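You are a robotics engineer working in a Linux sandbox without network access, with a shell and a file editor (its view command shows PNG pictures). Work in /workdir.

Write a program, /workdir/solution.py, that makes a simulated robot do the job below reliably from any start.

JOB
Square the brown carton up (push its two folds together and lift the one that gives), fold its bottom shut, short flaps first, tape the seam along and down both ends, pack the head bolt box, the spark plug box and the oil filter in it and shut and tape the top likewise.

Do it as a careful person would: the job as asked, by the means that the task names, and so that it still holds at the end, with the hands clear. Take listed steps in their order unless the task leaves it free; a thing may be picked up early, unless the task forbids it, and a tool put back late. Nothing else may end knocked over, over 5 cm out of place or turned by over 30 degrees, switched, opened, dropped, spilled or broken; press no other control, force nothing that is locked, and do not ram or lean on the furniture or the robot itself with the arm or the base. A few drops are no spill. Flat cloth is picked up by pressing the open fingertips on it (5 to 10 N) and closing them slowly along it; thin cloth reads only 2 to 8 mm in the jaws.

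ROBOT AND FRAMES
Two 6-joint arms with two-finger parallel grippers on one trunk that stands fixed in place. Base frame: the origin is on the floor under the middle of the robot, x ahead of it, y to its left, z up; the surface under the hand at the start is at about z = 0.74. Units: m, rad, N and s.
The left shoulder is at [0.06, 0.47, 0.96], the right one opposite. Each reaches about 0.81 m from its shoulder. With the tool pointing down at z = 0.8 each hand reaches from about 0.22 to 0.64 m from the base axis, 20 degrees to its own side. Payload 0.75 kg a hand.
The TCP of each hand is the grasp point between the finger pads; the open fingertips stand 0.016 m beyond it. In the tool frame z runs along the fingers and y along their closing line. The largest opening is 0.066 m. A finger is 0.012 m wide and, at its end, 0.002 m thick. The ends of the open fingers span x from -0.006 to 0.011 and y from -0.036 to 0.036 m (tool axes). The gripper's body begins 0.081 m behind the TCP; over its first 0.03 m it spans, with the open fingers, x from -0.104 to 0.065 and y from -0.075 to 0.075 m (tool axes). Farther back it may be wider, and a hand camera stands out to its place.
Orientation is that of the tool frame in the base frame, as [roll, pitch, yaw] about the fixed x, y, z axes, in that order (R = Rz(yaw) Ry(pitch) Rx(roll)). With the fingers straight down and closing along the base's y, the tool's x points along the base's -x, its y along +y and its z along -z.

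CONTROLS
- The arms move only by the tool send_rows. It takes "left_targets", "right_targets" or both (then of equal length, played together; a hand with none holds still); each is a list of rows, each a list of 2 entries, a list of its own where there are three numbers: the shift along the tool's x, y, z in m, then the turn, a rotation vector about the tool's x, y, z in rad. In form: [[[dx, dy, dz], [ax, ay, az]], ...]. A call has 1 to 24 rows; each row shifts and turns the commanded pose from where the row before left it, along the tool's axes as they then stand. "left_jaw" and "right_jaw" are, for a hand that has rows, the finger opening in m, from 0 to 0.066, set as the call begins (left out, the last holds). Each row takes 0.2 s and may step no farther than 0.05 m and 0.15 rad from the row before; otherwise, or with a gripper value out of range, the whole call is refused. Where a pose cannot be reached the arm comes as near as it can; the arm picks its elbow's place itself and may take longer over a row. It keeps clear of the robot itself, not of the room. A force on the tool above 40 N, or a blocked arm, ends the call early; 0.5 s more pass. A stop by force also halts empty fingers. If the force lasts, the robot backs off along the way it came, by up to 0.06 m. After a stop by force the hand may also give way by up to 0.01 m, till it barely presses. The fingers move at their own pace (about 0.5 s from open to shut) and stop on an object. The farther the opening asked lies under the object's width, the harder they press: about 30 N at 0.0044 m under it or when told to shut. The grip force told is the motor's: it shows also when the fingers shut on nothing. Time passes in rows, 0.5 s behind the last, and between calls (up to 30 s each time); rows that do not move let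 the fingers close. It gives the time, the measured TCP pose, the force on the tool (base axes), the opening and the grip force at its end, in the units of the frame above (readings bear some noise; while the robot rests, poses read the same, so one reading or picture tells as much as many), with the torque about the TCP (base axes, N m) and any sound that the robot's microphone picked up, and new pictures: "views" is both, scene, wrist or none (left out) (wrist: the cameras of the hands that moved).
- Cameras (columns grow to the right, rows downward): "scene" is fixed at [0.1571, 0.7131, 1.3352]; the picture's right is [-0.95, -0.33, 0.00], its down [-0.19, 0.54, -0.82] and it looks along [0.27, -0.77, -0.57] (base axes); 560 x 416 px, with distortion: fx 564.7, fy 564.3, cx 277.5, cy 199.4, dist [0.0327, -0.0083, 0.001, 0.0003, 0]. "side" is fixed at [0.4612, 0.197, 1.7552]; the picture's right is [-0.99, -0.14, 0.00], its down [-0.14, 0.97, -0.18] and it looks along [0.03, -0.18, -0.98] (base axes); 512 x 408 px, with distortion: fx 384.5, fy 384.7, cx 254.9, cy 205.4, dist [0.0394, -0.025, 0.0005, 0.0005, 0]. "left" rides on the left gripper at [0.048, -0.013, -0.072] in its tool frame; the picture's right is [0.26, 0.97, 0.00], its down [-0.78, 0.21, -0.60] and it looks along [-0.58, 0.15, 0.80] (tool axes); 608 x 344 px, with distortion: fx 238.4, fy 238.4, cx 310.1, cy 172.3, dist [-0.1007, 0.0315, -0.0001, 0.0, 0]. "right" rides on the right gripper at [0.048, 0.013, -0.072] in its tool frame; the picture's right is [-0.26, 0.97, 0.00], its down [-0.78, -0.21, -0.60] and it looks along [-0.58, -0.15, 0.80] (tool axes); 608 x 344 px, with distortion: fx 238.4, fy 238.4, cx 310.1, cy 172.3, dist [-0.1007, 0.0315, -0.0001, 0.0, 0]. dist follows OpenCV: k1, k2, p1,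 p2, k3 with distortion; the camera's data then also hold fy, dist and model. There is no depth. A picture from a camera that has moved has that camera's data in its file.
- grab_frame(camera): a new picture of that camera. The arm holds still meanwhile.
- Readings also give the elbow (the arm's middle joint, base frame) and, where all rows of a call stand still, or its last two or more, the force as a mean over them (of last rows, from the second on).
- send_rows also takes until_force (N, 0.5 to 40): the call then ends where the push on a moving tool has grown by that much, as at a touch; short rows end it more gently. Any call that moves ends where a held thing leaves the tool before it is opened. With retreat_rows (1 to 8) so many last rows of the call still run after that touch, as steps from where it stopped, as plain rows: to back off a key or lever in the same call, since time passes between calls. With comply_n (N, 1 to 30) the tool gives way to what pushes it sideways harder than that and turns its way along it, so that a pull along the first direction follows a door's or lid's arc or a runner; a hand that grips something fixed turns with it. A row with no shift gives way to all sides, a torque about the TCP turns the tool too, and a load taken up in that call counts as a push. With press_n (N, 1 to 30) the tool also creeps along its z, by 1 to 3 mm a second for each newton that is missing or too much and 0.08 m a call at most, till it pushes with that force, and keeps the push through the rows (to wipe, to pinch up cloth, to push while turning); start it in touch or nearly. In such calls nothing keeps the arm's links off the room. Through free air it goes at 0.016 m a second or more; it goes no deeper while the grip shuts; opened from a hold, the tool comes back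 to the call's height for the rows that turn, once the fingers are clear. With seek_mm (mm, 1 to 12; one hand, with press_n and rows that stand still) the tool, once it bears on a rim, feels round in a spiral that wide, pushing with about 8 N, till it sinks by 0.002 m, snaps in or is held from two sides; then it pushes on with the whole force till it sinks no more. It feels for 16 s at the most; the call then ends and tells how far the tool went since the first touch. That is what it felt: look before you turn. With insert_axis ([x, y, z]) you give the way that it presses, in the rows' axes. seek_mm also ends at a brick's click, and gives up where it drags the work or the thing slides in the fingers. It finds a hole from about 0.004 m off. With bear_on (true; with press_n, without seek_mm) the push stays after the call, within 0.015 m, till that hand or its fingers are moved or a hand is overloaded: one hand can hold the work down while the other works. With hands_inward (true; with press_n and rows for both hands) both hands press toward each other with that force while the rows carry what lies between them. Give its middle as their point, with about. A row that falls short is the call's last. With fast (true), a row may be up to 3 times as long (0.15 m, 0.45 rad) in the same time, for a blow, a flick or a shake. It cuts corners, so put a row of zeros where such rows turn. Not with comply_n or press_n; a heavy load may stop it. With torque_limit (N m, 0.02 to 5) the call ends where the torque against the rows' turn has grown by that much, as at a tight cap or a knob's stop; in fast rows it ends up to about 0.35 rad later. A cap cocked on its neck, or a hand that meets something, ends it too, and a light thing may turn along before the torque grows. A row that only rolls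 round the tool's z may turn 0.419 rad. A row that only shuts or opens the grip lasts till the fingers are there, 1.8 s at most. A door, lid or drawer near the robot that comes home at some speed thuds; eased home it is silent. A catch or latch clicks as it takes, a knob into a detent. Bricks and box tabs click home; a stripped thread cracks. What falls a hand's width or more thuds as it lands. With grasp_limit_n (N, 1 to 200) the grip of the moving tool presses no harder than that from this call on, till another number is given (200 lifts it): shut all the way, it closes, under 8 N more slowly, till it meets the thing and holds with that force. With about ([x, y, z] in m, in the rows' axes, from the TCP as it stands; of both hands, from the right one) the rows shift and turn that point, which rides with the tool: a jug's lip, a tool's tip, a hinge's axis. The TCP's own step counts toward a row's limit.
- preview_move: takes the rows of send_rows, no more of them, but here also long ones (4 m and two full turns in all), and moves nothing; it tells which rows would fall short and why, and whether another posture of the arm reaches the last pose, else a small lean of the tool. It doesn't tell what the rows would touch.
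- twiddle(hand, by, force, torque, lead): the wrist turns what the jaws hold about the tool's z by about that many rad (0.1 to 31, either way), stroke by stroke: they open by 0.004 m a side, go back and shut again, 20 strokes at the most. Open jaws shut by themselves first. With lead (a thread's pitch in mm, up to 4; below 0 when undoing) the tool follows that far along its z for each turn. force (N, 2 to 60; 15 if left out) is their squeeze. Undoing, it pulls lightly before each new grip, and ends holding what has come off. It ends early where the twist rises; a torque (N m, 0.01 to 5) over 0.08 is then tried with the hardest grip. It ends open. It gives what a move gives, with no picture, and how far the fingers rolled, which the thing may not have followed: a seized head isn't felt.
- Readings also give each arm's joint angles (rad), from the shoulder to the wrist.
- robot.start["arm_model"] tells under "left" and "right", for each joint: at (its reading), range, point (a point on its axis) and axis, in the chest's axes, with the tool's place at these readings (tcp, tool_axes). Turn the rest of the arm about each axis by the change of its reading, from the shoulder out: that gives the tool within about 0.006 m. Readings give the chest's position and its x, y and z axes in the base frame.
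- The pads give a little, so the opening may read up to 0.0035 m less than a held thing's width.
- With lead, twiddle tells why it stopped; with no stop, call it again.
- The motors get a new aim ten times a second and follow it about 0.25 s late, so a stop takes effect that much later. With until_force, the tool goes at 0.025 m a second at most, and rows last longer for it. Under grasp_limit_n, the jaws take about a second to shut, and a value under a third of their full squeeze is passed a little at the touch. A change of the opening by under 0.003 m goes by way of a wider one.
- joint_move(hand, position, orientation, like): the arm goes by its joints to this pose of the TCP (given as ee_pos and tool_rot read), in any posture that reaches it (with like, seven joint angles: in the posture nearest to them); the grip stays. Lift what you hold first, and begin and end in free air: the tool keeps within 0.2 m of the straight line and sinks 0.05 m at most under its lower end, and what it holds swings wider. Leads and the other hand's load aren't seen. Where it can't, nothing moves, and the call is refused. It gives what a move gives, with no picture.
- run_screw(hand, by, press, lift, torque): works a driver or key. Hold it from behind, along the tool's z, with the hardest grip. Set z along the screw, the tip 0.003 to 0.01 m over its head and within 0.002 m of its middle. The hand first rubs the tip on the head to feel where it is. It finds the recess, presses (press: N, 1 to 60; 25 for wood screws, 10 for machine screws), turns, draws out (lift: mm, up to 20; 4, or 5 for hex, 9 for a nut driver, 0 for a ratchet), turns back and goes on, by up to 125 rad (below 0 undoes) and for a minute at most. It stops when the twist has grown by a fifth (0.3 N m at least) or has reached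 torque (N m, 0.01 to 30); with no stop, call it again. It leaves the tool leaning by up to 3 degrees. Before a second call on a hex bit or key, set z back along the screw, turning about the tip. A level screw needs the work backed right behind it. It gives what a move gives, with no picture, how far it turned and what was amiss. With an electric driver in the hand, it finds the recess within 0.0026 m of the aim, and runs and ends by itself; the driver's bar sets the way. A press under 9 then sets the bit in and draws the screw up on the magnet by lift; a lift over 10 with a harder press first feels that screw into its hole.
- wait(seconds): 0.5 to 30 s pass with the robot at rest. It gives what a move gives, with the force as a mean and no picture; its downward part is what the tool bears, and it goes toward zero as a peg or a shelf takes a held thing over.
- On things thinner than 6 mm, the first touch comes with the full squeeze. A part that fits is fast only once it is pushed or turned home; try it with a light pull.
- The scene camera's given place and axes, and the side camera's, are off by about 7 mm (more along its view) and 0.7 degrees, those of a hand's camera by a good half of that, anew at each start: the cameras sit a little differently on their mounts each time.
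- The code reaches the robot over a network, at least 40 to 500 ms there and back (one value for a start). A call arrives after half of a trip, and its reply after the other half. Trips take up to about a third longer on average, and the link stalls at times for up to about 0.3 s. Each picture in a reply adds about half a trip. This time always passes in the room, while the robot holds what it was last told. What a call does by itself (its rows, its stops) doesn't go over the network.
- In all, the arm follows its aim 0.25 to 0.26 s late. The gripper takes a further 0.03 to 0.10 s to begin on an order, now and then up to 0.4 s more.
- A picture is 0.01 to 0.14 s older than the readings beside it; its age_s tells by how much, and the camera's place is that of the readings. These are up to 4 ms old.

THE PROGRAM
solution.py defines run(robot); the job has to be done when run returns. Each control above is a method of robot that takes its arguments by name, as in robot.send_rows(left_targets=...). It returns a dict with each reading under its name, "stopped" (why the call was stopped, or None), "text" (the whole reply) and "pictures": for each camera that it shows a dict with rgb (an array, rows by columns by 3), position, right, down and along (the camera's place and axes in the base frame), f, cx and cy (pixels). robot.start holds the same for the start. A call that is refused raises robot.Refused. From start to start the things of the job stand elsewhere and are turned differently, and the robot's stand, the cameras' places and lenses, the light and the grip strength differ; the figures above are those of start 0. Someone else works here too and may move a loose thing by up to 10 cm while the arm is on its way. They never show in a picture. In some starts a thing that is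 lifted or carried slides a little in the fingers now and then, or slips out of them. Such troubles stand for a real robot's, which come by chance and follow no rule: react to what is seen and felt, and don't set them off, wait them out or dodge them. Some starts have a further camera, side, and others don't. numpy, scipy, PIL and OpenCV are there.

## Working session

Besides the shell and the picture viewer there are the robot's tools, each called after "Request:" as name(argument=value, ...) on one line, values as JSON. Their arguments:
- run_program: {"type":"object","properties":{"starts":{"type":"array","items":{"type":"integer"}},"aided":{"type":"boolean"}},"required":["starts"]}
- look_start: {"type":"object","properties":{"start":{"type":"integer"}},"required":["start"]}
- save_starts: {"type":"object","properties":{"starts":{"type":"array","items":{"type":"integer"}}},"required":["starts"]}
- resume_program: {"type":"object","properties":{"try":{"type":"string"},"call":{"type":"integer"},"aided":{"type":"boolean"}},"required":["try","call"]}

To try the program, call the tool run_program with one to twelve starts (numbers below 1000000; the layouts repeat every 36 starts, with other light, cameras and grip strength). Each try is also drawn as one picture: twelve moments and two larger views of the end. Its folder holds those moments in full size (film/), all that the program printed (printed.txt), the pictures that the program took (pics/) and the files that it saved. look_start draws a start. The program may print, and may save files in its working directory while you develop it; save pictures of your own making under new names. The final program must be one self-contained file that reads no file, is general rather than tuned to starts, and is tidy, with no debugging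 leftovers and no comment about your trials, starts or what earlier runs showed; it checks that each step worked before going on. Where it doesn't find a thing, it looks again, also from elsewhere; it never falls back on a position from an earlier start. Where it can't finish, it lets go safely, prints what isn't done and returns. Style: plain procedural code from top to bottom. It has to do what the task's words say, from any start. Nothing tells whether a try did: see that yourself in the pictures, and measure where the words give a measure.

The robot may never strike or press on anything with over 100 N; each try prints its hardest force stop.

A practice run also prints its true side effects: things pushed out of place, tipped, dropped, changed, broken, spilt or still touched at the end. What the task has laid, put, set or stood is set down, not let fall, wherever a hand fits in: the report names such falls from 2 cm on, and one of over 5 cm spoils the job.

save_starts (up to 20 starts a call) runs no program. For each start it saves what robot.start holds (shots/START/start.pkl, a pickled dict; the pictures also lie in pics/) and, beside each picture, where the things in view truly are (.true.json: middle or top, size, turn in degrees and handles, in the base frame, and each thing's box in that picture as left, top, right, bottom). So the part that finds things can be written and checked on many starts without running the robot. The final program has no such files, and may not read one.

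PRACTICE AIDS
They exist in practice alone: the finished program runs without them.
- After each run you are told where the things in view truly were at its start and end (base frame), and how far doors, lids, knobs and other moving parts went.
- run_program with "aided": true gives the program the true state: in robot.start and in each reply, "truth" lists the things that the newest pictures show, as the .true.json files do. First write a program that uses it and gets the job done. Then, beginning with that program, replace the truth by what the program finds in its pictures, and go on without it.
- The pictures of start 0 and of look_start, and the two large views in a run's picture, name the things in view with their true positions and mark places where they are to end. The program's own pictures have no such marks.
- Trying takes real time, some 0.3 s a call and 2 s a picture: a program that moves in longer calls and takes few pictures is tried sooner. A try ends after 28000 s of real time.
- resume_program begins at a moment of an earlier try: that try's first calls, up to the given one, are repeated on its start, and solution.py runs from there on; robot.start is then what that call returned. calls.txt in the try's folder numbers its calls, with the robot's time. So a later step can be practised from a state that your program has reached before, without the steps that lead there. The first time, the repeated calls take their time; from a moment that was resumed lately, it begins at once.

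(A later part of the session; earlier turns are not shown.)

```bash
cd /workdir && cat dev/hooks.py dev/s1.py t5.py t7.py off2.py mk2.py show.sh
```

```text
import pickle, base64, time, traceback, sys
DEV = {'log': None, 'n': 0, 'truth': {}, 't0': time.time()}
def _f(v):
    if isinstance(v, np.ndarray):
        if v.shape == (4, 4): return 'T(%s|%s)' % (np.round(origin(v), 3), np.round(Rotation.from_matrix(v[:3, :3]).as_euler('xyz', degrees=True)).astype(int))
        return np.array2string(v, precision=3, suppress_small=True, max_line_width=300)
    if isinstance(v, (float, np.floating)): return '%.4g' % v
    if isinstance(v, (tuple, list)): return '(' + ' '.join(_f(x) for x in v) + ')'
    if isinstance(v, dict): return '{' + ' '.join('%s:%s' % (k, _f(x)) for k, x in v.items()) + '}'
    return str(v)
def dbg(*a):
    if DEV['log'] is None: DEV['log'] = open('log.txt', 'w') if 'OFFLINE' not in globals() else sys.stdout
    print(*[_f(x) for x in a], file=DEV['log'], flush=True)
def dbg_reply(paths):
    r = ROBOT['reply']
    extra = [l.split(' (the readings')[0] for l in r['text'].split('\n') if l and not l.startswith(('left_', 'right_', 'clock', 'chest', 'right joints', 'left joints', 'stops so'))]
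    s = '  .%d t%.0f' % (DEV['n'], r['clock'])
    for h in paths:
        m = where(h); a = forward(h, ARM[h]['q'])[0]
        s += ' %s %s e%s r%s F%s g%.1f' % (h[0], np.round(origin(m), 3), np.round((origin(m) - origin(a)) * 1000).astype(int), np.round(np.degrees(rotation_vector(m @ inverse(a)))).astype(int), np.round(r[h + '_ft_force']).astype(int), r[h + '_finger_gap'] * 1000)
    dbg(s, *extra)
class Counter:
    def __init__(s, r): s._r = r
    def __getattr__(s, k):
        v = getattr(s._r, k)
        if k in ('start', 'Refused'): return v
        def f(*a, **kw):
            DEV['n'] += 1; r = v(*a, **kw)
            DEV['fresh'] = {t['name']: t for t in r.get('truth') or []} or DEV.get('fresh', {})
            DEV['truth'].update(DEV['fresh'])
            return r
        return f
STATE = ('ARM', 'OBSTACLES', 'CAMERA', 'JOB')
def dbg_mark(name):
    st = {k: globals()[k] for k in STATE if k in globals()}
    st.update(n=DEV['n'], name=name, truth=DEV['truth'], reply={k: v for k, v in ROBOT['reply'].items() if k not in ('pictures', 'truth')})
    pickle.dump(st, open('mark_%s.pkl' % name, 'wb')); dbg('MARK', name, DEV['n'], 'real %.0f s' % (time.time() - DEV['t0']), 'cpu %.0f' % time.process_time())
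def dbg_begin(robot):
    DEV['truth'].update({t['name']: t for t in robot.start.get('truth') or []})
    start_arms(Counter(robot))
    if not RESUME: return None
    st = pickle.loads(base64.b64decode(RESUME)); DEV['n'] = st['n']; DEV['truth'].update(st['truth']); ROBOT['reply'] = st['reply']
    for k in STATE:
        if k in st: globals()[k].clear(); globals()[k].update(st[k])
    return st['name']
def dbg_truth(tag='', cam='side'):
    """an extra picture, only for the truth"""
    try: r = ROBOT['robot'].grab_frame(camera=cam)
    except Exception: r = ROBOT['robot'].grab_frame(camera='scene')
    dbg_state(tag)
def dbg_state(tag=''):
    T = DEV.get('fresh', {}); c = T.get('brown carton', {})
    dbg('##', tag, c.get('centre'), c.get('yaw'), c.get('tilt'), ' '.join('%s=%d' % (''.join(w[0] for w in n[13:].replace(' flap', '').replace('bottom', 'B').replace('top', 'T').split()), t['now']) for n, t in sorted(T.items()) if 'now' in t))
def dbg_view(view): DEV.setdefault('views', []).append({k: v for k, v in view.items() if k != 'colours'})
def dbg_draw(shape, view, T, edge, k=2):
    im = cv2.resize(view['rgb'], None, fx=k, fy=k, interpolation=cv2.INTER_CUBIC)
    for _, c in shape:
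        n = len(c) // 2
        for i, j in [(a + o, (a + 1) % n + o) for o in (0, n) for a in range(n)] + ([(a, a + n) for a in range(n)] if n == 4 else []):
            P = np.linspace(c[i], c[j], 8)
            if (((P - origin(T)) @ axis(T, 2)) > 0.02).all():
                cv2.polylines(im, [np.clip((distort(view, flatten(T, P)) + 0.5) * k * 16 - 8, -1e5, 1e5).astype(np.int32)], False, (0, 255, 255), 1, cv2.LINE_AA, 4)
    if edge is not None:
        for p, e in zip(edge[3], misses(shape, [view], [T], [edge])[0]): cv2.circle(im, tuple(((p + 0.5) * k).astype(int).tolist()), 2, (0, 0, 255) if abs(e) < 2 else (255, 0, 0), -1)
    return im
def dbg_fit(shape, views, eyes, edges): DEV['fit'] = (shape, views, eyes, edges)
def dbg_ims(k=2):
    shape, views, eyes, edges = DEV['fit']
    return [dbg_draw(shape, *a, k) for a in zip(views, eyes, edges)]
def viewpoints(hand, target, span):
    az, dip, spin = np.array(list(product(range(-150, 181, 30), (85, 68, 52, 38), range(0, 360, 45)))).T
    R = pointing(az, dip, spin)
    sight = apply(R, vec(-0.40, 0.11 * SIDE[hand], 0.91)[None])[:, 0]
    eye = apply(R, vec(0.048, -0.013 * SIDE[hand], -0.072)[None])[:, 0]
    T = (shift(target - span * sight - eye) @ R)[sight[:, 2] < -0.6]
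    q, margin = [np.concatenate(v) for v in zip(joints(hand, T, 1), joints(hand, T, -1))]
    q = q[margin > 0.15]
    return q[room(hand, q, WIDE) > 0.045]
def run(robot):
    dbg_begin(robot); D=[]
    def shot(cam):
        r = ROBOT['robot'].grab_frame(camera=cam); ROBOT['reply']=r
        D.append(dict(cam=cam, pic=r['pictures'][cam], reply={k:v for k,v in r.items() if k not in ('pictures',)}, drag=ARM[cam]['drag'].copy() if cam in ARM else None))
    OBSTACLES['things']=[(shift(0.45,0,0.74),vec(0.3,0.8,0.07))]
    OBSTACLES['leaflet']=[(shift(0.6,-0.12,0.74)@turn('y',20)@shift(0.1,0,0.15),vec(0.1,0.3,0.2))]
    for h in HANDS: park(h)
    for cam in ('scene','left','right','side'):
        try: shot(cam)
        except Exception as e: dbg(e)
    T=DEV['truth']; c=T.get('brown carton')
    o=apply(lying(*c['centre'][:2],c['yaw']),vec(0.075,0,0)) if c else vec(0.44,-0.18,0.74)
    for h in HANDS:
        Q=viewpoints(h,o,0.35); dbg(h,len(Q)); chosen=[Q[np.abs(Q-ARM[h]['q']).sum(1).argmin()]]
        W=vec(2,2,2,1,1,0.7); feat=lambda q: np.concatenate([2*q[...,:3],forward(h,q)[0][...,:3,:3].reshape(q.shape[:-1]+(9,))*0.6,0.5*np.sign(q[...,4:5])],-1)
        for k in range(5): chosen.append(Q[np.min([np.linalg.norm(feat(Q)-feat(q),axis=1) for q in chosen],axis=0).argmax()])
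        while chosen:
            q=chosen.pop(int(np.argmin([np.abs(q-ARM[h]['q']).max() for q in chosen]))); dbg('view',np.degrees(q).round())
            try: travel(h,q)
            except RuntimeError as e: dbg('ERR',e)
            dbg('  got',np.degrees(ARM[h]['q']).round()); shot(h)
        name,default=('spark plug box',vec(0.47,0.2,0.76)) if h=='left' else ('red tape gun',vec(0.47,-0.5,0.77))
        Q=viewpoints(h,vec(*T[name]['centre']) if name in T else default,0.27)
        travel(h,Q[np.abs(Q-ARM[h]['q']).sum(1).argmin()]); shot(h)
        park(h)
    pickle.dump((D,T),open('survey.pkl','wb')); dbg_mark('end')
exec(open('off2.py').read())
class Fake:
    def grab_frame(s,camera): return dict(s.d['reply'],pictures={camera:s.d['pic']})
def load(f):
    D,T=pickle.load(open(f,'rb')); CAMERA.clear(); F=ROBOT['robot']=Fake(); V=[]
    for h in HANDS: ARM[h]['offset']=np.zeros(6)
    import re
    got=[np.radians(np.array(re.findall(r'-?\d+',l.replace('.',' ')),float)) for l in open(f.replace('survey.pkl','log.txt')) if l.startswith('  got')]; cnt={'left':0,'right':0}; n=len(got)//2; last={}
    for d in D:
        h=d['cam']; F.d=d; ROBOT['reply']=None
        if h in HANDS:
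            p=d['pic']; G=shift(p['position']); G[:3,:3]=Rotation.from_matrix(np.column_stack([p['right'],p['down'],p['along']])).as_matrix()
            M=twist(vec(0.0481,-0.0129*SIDE[h],-0.0724),np.radians(vec(-31.16,-23.97,72.46) if h=='left' else vec(-25.7,-33.38,100.8))); P=G@inverse(M)
            k=cnt[h]; cnt[h]+=1; ref=joints(h,P,1)[0] if k==0 else got[(h=='right')*n+k-1] if k<=n else last[h]
            q=min((joints(h,P,b)[0] for b in (1,-1)),key=lambda q:np.abs(q-ref).sum()); last[h]=q
            ROBOT['reply']={h+'_joint angles':np.insert(q,2,0),h+'_ee_pos':origin(P),h+'_tool_rot':Rotation.from_matrix(P[:3,:3]).as_euler('xyz')}
        V.append(take(h))
    return V,T
def calibrate(views,place):
    names=sorted({v['name'] for v in views})
    starts=[]
    def split(x): return {n:(x[3+12*k:9+12*k],x[9+12*k:15+12*k]) for k,n in enumerate(names)}
    spread=np.r_[0.03,0.03,5,np.concatenate([np.r_[vec(0.02,0.02,0.02,0.04,0.04,0.06),[0.004]*3,[0.007]*3] if n in HANDS else np.r_[[1e-3]*6,0.007,0.007,0.012,[0.012]*3] for n in names])]
    eyes=lambda x:[eye(v,*split(x)[v['name']]) for v in views]
    x,doubt,share=fit(lambda x:flat_shape(x[:3]),views,np.r_[place,np.zeros(12*len(names))],spread,(30,20,12,6,3,3),eyes)
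    for n,(o,c) in split(x).items():
        CAMERA[n]['correction']=c
        if n in HANDS: ARM[n]['offset']=o
    return x[:3],doubt,share
if __name__=='__main__':
  for f in sorted(glob.glob('runs/05[45]*/survey.pkl'))[::-1]:
    V,T=load(f); c=T['brown carton']; t=time.time()
    p=search(flat_shape((0,0,0)),V[:3],vec(0.43,-0.12,-90),(0.18,0.2),np.arange(-45,46,9),0.02); t1=time.time()-t
    views=[v for v in V if v['name']!='side']
    x,doubt,share=calibrate(views,p)
    print(f[9:16],'search',p-vec(*c['centre'][:2],c['yaw']),'cal',x-vec(*c['centre'][:2],c['yaw']),round(share,2),'%.1f %.1f s'%(t1,time.time()-t))
    for h in HANDS: print('   ',h,(ARM[h]['offset']*1000).round(),(CAMERA[h]['correction']*1000).round(1))
    print('    ',[(len(e),round(float(np.median(np.abs(e))),1)) for e in misses(*DEV['fit']) if len(e)])
  montage(dbg_ims()[:12],3,0.45)
exec(open('off2.py').read())
CAL=pickle.load(open('cal2.pkl','rb')); ims=[]
def crop(shape,k=3,w=150):
    out=[]
    for v,T,e in zip(*DEV['fit'][1:]):
        im=dbg_draw(shape,v,T,e,k); c=distort(v,flatten(T,np.vstack([c for _,c in shape]).mean(0))); c=(np.clip(c,0,v['rgb'].shape[1::-1])*k).astype(int); out.append(np.pad(im,((w,w),(w,w),(0,0)))[c[1]:c[1]+2*w,c[0]:c[0]+2*w])
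    return out
for f,(V,T,off,cam,p,true) in CAL.items():
    CAMERA.clear(); CAMERA.update(cam)
    for h in HANDS: ARM[h]['offset']=off[h]
    G=lying(*p)@inverse(lying(*true)); o=f[9:16]
    L=[v for v in V if v['name']=='left']; Rv=[v for v in V if v['name']=='right']; t=time.time()
    def err(x,name,per=360): 
        t=G@lying(*T[name]['centre'][:2],T[name]['yaw']); e=inverse(t)@lying(*x[:3]); return '%s'%np.r_[origin(e)[:2]*1000,wrap(heading(axis(e,0)),per),x[3:]*1000].round(1)
    for name in GOODS:
        x0=search(good_shape(name,shift(0,0,TABLE+BOARD)),[V[0],L[0],L[-1]],vec(0.48,0.18,0),(0.25,0.3),np.arange(0,360,15) if 'box' in name else np.zeros(1),0.012)
        x,d,sh=fit(lambda x:good_shape(name,lying(*x[:3],TABLE+BOARD)),[L[-1]],x0,(0.01,0.01,8),(6,4,3)); o+=' | %s %s %.2f'%(err(x0,name),err(x,name),sh); ims+=crop(DEV['fit'][0],2,115)
    x0=search(gun_shape(shift(0,0,TABLE+GUN_HEIGHT)),[V[0],Rv[0],Rv[-1]],vec(0.48,-0.48,0),(0.2,0.2),np.arange(0,360,15),0.015)
    x,d,sh=fit(lambda x:gun_shape(lying(*x[:3],TABLE+GUN_HEIGHT)),[Rv[-1]],x0,(0.01,0.01,8),(8,5,3)); o+=' | %s %s %.2f'%(err(x0,'red tape gun'),err(x,'red tape gun'),sh); ims+=[cv2.resize(crop(DEV['fit'][0],2,230)[0],(230,230),interpolation=cv2.INTER_AREA)]
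    print(o.replace('  ',' ').replace('  ',' '),'%.1fs'%(time.time()-t))
montage([ims[4*i+j] for j in range(4) for i in range(len(ims)//4)],len(ims)//4)
import glob,pickle,json,sys,time
OFFLINE=True; RESUME=None
for _f_ in sorted(glob.glob('/workdir/src/*.py')): exec(compile(open(_f_).read(),_f_,'exec'))
exec(open('/workdir/dev/hooks.py').read())
np.set_printoptions(suppress=True,precision=3,linewidth=220)
def montage(ims,cols,scale=1,name='a'):
    h=max(i.shape[0] for i in ims); w=max(i.shape[1] for i in ims); ims=[np.pad(i,((0,h-i.shape[0]),(0,w-i.shape[1]),(0,0))) for i in ims]
    ims+=[ims[0]*0]*(-len(ims)%cols); M=np.vstack([np.hstack(ims[i:i+cols]) for i in range(0,len(ims),cols)])
    cv2.imwrite(f'/workdir/v/{name}.png',cv2.resize(M[:,:,::-1],None,fx=scale,fy=scale,interpolation=cv2.INTER_AREA if scale<1 else cv2.INTER_CUBIC))
#!/usr/bin/env python3
# mk2.py [dev files...] [@run:mark] | final
import sys,base64,pickle,glob,re
out=''.join(open(f).read() for f in sorted(glob.glob('/workdir/src/*.py')));res='RESUME=None\n'
if sys.argv[1:]==['final']:
    out=''.join(l for l in out.splitlines(True) if not l.strip().startswith('dbg')); assert 'dbg' not in out
    out=out.rstrip('\n')+'\n'
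else:
    out+=open('/workdir/dev/hooks.py').read()
    for a in sys.argv[1:]:
        if a.startswith('@'):
            run,m=a[1:].split(':'); d=sorted(glob.glob(f'/workdir/runs/{run}*'))[-1]; b=open(f'{d}/mark_{m}.pkl','rb').read()
            res='RESUME=%r\n'%base64.b64encode(b).decode(); print('resume',d.split('/')[-1],pickle.loads(b)['n'])
        else: out+=open(f'/workdir/dev/{a}.py').read()
    out+=res
open('/workdir/solution.py','w').write(out); compile(out,'s','exec')
#!/bin/bash
# show.sh cols scale [grep pattern] [skip]
R=${RUN:-$(ls -d /workdir/runs/* | tail -1)}
cut -c1-${W:-170} $R/log.txt | sed 's/(the readings are from.*//' | tail -n ${N:-70}
grep -A12 Traceback $R/printed.txt
python3 /workdir/mont.py /workdir/v/a.png ${1:-4} ${2:-0.7} $(ls $R/pics/*.png | grep -v '/000_' | grep -E "${3:-.}" | tail -n ${4:-16})
```

```bash
cd /workdir && cat dev/e2.py dev/e6.py dev/e9.py
```

```text
def carton():
    o,yaw=K['o'],K['yaw']; u=Rz(rad(yaw))[:,0]; v=Rz(rad(yaw))[:,1]
    return u,v,(lambda a,b,z: o+a*u+b*v+z*EZ)
def opened():
    OFF['right']=A(-16.8,12.5,-15.9,30.7,38.3,37.5)/1000; OFF['left']=A(-12.4,-10.6,8.8,10.6,8.9,82.9)/1000
    for h in OFF: reset(h)
    T=truth(); c=T['brown carton']; yaw=K['yaw']=c['yaw']; K['o']=A(*c['centre'][:2],TABLE); u,v,P=carton()
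    RL=tool(yaw+15,45); RR=tool(yaw+180-10,55)
    fly({'left':tip(P(-0.13,0,0.12),RL),'right':tip(P(0.275,0,0.14),RR)},jaws={'left':0,'right':0})
    fly({'left':tip(P(-0.13,0,0.05),RL),'right':tip(P(0.275,0,0.05),RR)})
    fly({'left':tip(P(-0.13,0,0.02),RL),'right':tip(P(0.275,0,0.02),RR)},step=0.015)
    hit=feel({'left':-EZ,'right':-EZ},0.03)
    go({h:aim(h,(hit[h][2]+0.002-aim(h)[0][2])*EZ) for h in hit})
    go({'left':aim('left',0.017*u),'right':aim('right',-0.010*u)},step=0.004)
    feel({'right':-u},0.03,limit=0.005)
    pl=aim('left')[0]; pr=aim('right')[0]; K['pr']=pr
    W={'left':[],'right':[]}
    for b in rad(np.arange(5,91,5)):
        d=0.15*(1-np.cos(b)); e=0.008*min(1,b/0.3)*np.cos(b)
        W['left'].append((pl+u*(d*0.8+e),RL)); W['right'].append((pr-u*d*0.2+EZ*(0.15*np.sin(b)-0.004-0.008*np.sin(b)),RR))
    for i in range(0,18,6): path({h:W[h][i:i+6] for h in W},step=0.015); snap('scene')
def overbent():
    u,v,P=carton(); p,R=aim('right'); log(p,aim('left')[0])
    go({'left':aim('left',-0.03*u)},step=0.02); snap('side')
    go({'left':aim('left',-0.08*u-0.04*v+0.12*EZ)})
    for k in range(1,5):
        go({'right':(p-u*0.02*k-EZ*0.013*k,R)},step=0.005); snap('side',k)
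    go({'right':(p+u*0.02-EZ*0.02,R)},step=0.01); snap('side','back')
    go({'right':aim('right',0.06*u+0.06*EZ)},step=0.02); snap('scene','released')
    S['robot'].wait(seconds=5); snap('side','5s')
def run(robot): stages(robot,[opened,overbent])
def opened(): pass
def finger(p,R,s): return (np.array(p)-0.016*R[:,2]-s*0.033*R[:,1],R)
def tipof(ps,s): return ps[0]+0.016*ps[1][:,2]+s*0.033*ps[1][:,1]
def here():
    c=TR['brown carton']; yaw=K['yaw']=c['yaw']; K['o']=A(*c['centre'][:2],TABLE); return carton()
def carton():
    o,yaw=K['o'],K['yaw']; u=Rz(rad(yaw))[:,0]; v=Rz(rad(yaw))[:,1]
    return u,v,(lambda a,b,z: o+a*u+b*v+z*EZ)
def overbent():
    u,v,P=here(); p,R=aim('right')
    circ=lambda a: 0.15*(u*np.cos(rad(a))+EZ*np.sin(rad(a)))
    path({'right':[(p-circ(90)+circ(a)+0.004*u,R) for a in range(80,25,-10)]},step=0.03); snap('side','back')
    RR=tool(K['yaw']+180,70,90); C=lambda a: P(0.11,0,0.004)+circ(a)
    fly({'right':aim('right',0.04*u+0.06*EZ)})
    fly({'right':finger(C(30)+0.03*u+0.04*EZ,RR,-1)},jaws={'right':0.066})
    fly({'right':finger(C(30)+0.02*u-0.012*EZ,RR,-1)}); snap('side','regrip'); u,v,P=here()
    path({'right':[finger(C(a)-0.012*EZ,RR,-1) for a in range(30,86,5)]},step=0.015); snap('side',85)
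    R=tool(K['yaw']+180,78,90); p=C(85)+0.002*u; p[2]=TABLE+0.155-0.066*np.cos(rad(78))
    go({'right':finger(p,R,-1)},step=0.005,turn=0.04); feel({'right':-EZ},0.024,step=0.003,limit=0.003); snap('side','pressed')
    go({'left':aim('left',-0.03*u)},step=0.02)
    go({'left':aim('left',-0.12*u-0.04*v+0.15*EZ)})
    q=tipof(aim('right'),1); last=85
    arc=lambda a: finger(q+circ(a)-circ(85),tool(K['yaw']+180,min(88,78+(a-85)/3),90),1)
    for a in (150,):
        path({'right':[arc(b) for b in np.arange(last+5,a+1,5)]},step=0.015); snap('side',a); last=a
    path({'right':[arc(b) for b in np.arange(145,94,-5)]},step=0.015); snap('side',95)
    go({'right':aim('right',0.03*EZ)},step=0.01); snap('scene','released')
    S['robot'].wait(seconds=5); snap('side','5s')
def walls(c,B,half,tau,d):
    u=B[:,0]; d=B@d; out={}
    for (h,s),t in zip((('left',1),('right',-1)),rad(tau)):
        R=frame(s*u*np.cos(t)-d*np.sin(t),-d); out[h]=(c-s*half*u-R@A(-0.006,0,0.016),R)
    return out
def track(steps,**kw): return path({h:[s[h] for s in steps] for h in steps[0]},**kw)
def where(): log({k[13:]:(t['centre'],t.get('pivot')) for k,t in TR.items() if 'wall' in k or k=='brown carton'})
def stood():
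    u,v,P=here(); B=np.column_stack([u,v,EZ]); c=P(0.008,0,0.10); d=unit(A(0,-1,1)); t0=(20,35)
    fly({'right':aim('right',0.10*u+0.08*EZ),'left':aim('left',0.08*EZ)})
    c2=P(0,0,0.17); B2=rv(-u*rad(90))@B
    turn=[walls(c2+(rv(-u*rad(a))@B)@A(0,0,0.021),rv(-u*rad(a))@B,0.108,(20,35-15*a/90),d) for a in range(0,91,10)]
    seq=[walls(c+0.16*EZ,B,0.15,t0,d),walls(c,B,0.135,t0,d)]+turn
    for h in ('left','right'): ready(h,[s[h] for s in seq],0.066)
    fly(seq[1]); snap('side','near')
    go(walls(c,B,0.118,t0,d),step=0.008); go(walls(c,B,0.108,t0,d),step=0.004); snap('side','held')
    track(turn[:1],step=0.02); snap('side','lifted')
    track(turn[1:],step=0.02); snap('scene','turned')
    c3=P(0,0.021,0.1265)
    track([walls(c3,B2,0.108,(20,20),d)],step=0.008); snap('scene','down')
    go(walls(c3,B2,0.14,(20,20),d),step=0.006); snap('side','free'); where()
def run(robot): stages(robot,[opened,overbent,stood])
def stood(): pass
def track(steps,**kw): return path({h:[s[h] for s in steps] for h in steps[0]},**kw)
def upright():
    a,b=A(*TR['brown carton left wall']['centre']),A(*TR['brown carton right wall']['centre']); c=(a+b)/2; u=unit((b-a)*A(1,1,0)); w=np.cross(EZ,u)
    return c,u,w,np.degrees(np.arctan2(u[1],u[0]))
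def pad(p,R,n,s=0,gap=0):
    lift=0.006*abs(n@R[:,0])+0.002*(max(0,-s*n@R[:,1]) if s else abs(n@R[:,1]))
    return p+n*lift-R@A(0,s*gap/2,0.016),R
def flap(hinge,inward,a,r,out=0):
    t=rad(a); n=EZ*np.sin(t)-inward*np.cos(t)
    return hinge+r*(inward*np.sin(t)+EZ*np.cos(t))+(0.002+out)*n,n
def pinched():
    c,u,w,yaw=upright(); G=0.06; T=rad(25)
    def at(a,b):
        out={}
        for h,i in (('left',u),('right',-u)):
            z=i*np.sin(T)-EZ*np.cos(T); y=i*np.cos(T)+EZ*np.sin(T)
            out[h]=(c+(a-0.112)*i+(0.047+b)*EZ-G/2*y-0.016*z,frame(z,-w))
        return out
    seq=[at(-0.04,0.11),at(-0.025,0.06)]+[at(r*np.sin(rad(a))-0.004*np.cos(rad(a)),r*np.cos(rad(a))+0.004*np.sin(rad(a))) for a in range(0,91,10) for r in [0.06-0.028*a/90]]+[at(0.032,-0.007)]
    for h in ('left','right'): ready(h,[s[h] for s in seq],G)
    fly(seq[1]); snap('side','near'); track(seq[2:],step=0.012); settle('left','right'); snap('side','down')
    for g in (0.035,0.018):
        go({h:aim(h) for h in seq[0]},jaws={'left':g,'right':g}); snap('side',g)
    S['robot'].wait(seconds=20); snap('scene','held')
    go({h:aim(h) for h in seq[0]},jaws={'left':0.05,'right':0.05})
    go({h:aim(h,-0.11*aim(h)[1][:,2]) for h in seq[0]},step=0.015); snap('side','free')
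def shut():
    c,u,w,yaw=upright(); RL=frame(tool(yaw+20,42)[:,2],-w); RR=frame(tool(yaw+180+12,42)[:,2],-w)
    def at(a,r,out=0):
        return {h:(lambda p,n:pad(p,R,n))(*flap(c-s*0.077*w+0.0505*EZ,s*w,a,r,out)) for h,s,R in (('left',1,RL),('right',-1,RR))}
    seq=[at(0,0.13,0.03),at(0,0.062,0.024)]+[at(a,0.062-max(0,a-60)*0.0004) for a in range(0,91,10)]
    for h in ('left','right'): ready(h,[s[h] for s in seq],0)
    fly(seq[1]); settle('left','right'); snap('side','near'); track(seq[2:6],step=0.012); snap('side',30); track(seq[6:9],step=0.012); snap('side',60); track(seq[9:],step=0.012); settle('left','right')
    feel({'left':-EZ,'right':-EZ},0.02,step=0.003,limit=0.002); snap('side','both'); snap('scene')
    S['robot'].wait(seconds=15)
def straddle(c,u,w,az,z,at=0): return (lambda R:(c+at*u+(0.0525+z+0.006*abs(R[2,0]))*EZ-0.016*R[:,2],R))(tool(az,35))
def held():
    c,u,w,yaw=upright(); K['c']=c,u,w,yaw
    seq=[straddle(c,u,w,yaw+30,z,-0.03) for z in (0.07,0.055,0.002)]
    fly({'right':aim('right',0.08*EZ+0.02*w),'left':aim('left',0.08*EZ-0.02*w)},step=0.015); snap('side','free'); fly({'right':aim('right',0.02*EZ+0.1*u)})
    ready('left',seq,0.066); fly({'left':seq[1]}); snap('side','over'); go({'left':seq[2]},step=0.01); settle('left'); snap('side','down')
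    path({'left':[straddle(c,u,w,yaw+a,0.002,-0.03+0.025*(a-30)/27) for a in (40,50,57)]},step=0.01)
    feel({'left':-EZ},0.02,step=0.003,limit=0.004); snap('side','pressed')
    snap('scene')
def gun(cam='scene',tag=''):
    r=snap(cam,tag); g=TR['red tape gun']; p,R=pose('right'); c=A(*g['centre']); h=A(*g['handles'][0])
    log('   gun',g['centre'],g['yaw'],g['tilt'],'in tool: c',np.round(R.T@(c-p)*1000),'h',np.round(R.T@(h-p)*1000),[n for n in TR if 'carton' not in n and 'cloth' not in n and n not in K['names']])
    return r
def inhand():
    g=TR['red tape gun']; p,R=pose('right'); h=R.T@(A(*g['handles'][0])-p); c=R.T@(A(*g['centre'])-p)
    d=np.arctan2(-(c-h)[0],(c-h)[2]); X=Ry(-d)@np.column_stack([EZ,EY,-EX]); K['X']=X; K['roller']=h+X@A(0.2355,-0.033,0); log('inhand',np.degrees(d))
def gunpose(c,lean,t=-EY):
    l=rad(lean); x=-EZ*np.cos(l)-t*np.sin(l); y=-t*np.cos(l)+EZ*np.sin(l); R=np.column_stack([x,y,np.cross(x,y)])@K['X'].T
    return c-R@K['roller'],R
def armed():
    K['names']=list(TR); g=TR['red tape gun']; Gr=Rz(rad(g['yaw'])); Gp=A(*g['centre'])
    R=tool(g['yaw'],90); p=Gp+Gr@A(-0.10,-0.017,0.010)
    fly({'right':aim('right',0.05*EZ-0.1*EY)})
    ready('right',[(p+0.25*EZ,R),(p,R)],0.066)
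    fly({'right':(p+0.05*EZ,R)})
    fly({'right':(p,R)},step=0.015)
    go({'right':aim('right')},jaws={'right':0}); S['r']=S['robot'].wait(seconds=1); gun('right')
    path({'right':[(p+Gr@A(0.18*(1-np.cos(a)),0,0.28*np.sin(a)),R) for a in rad(np.arange(10,91,10))]},step=0.025); gun('right')
    q=A(0.52,-0.44,1.06)
    fly({'right':(q,tool(0,22))}); gun('side')
    fly({'right':(q,tool(0,48))}); gun('side'); inhand()
def run(robot): stages(robot,[stood,pinched,shut,held])
```

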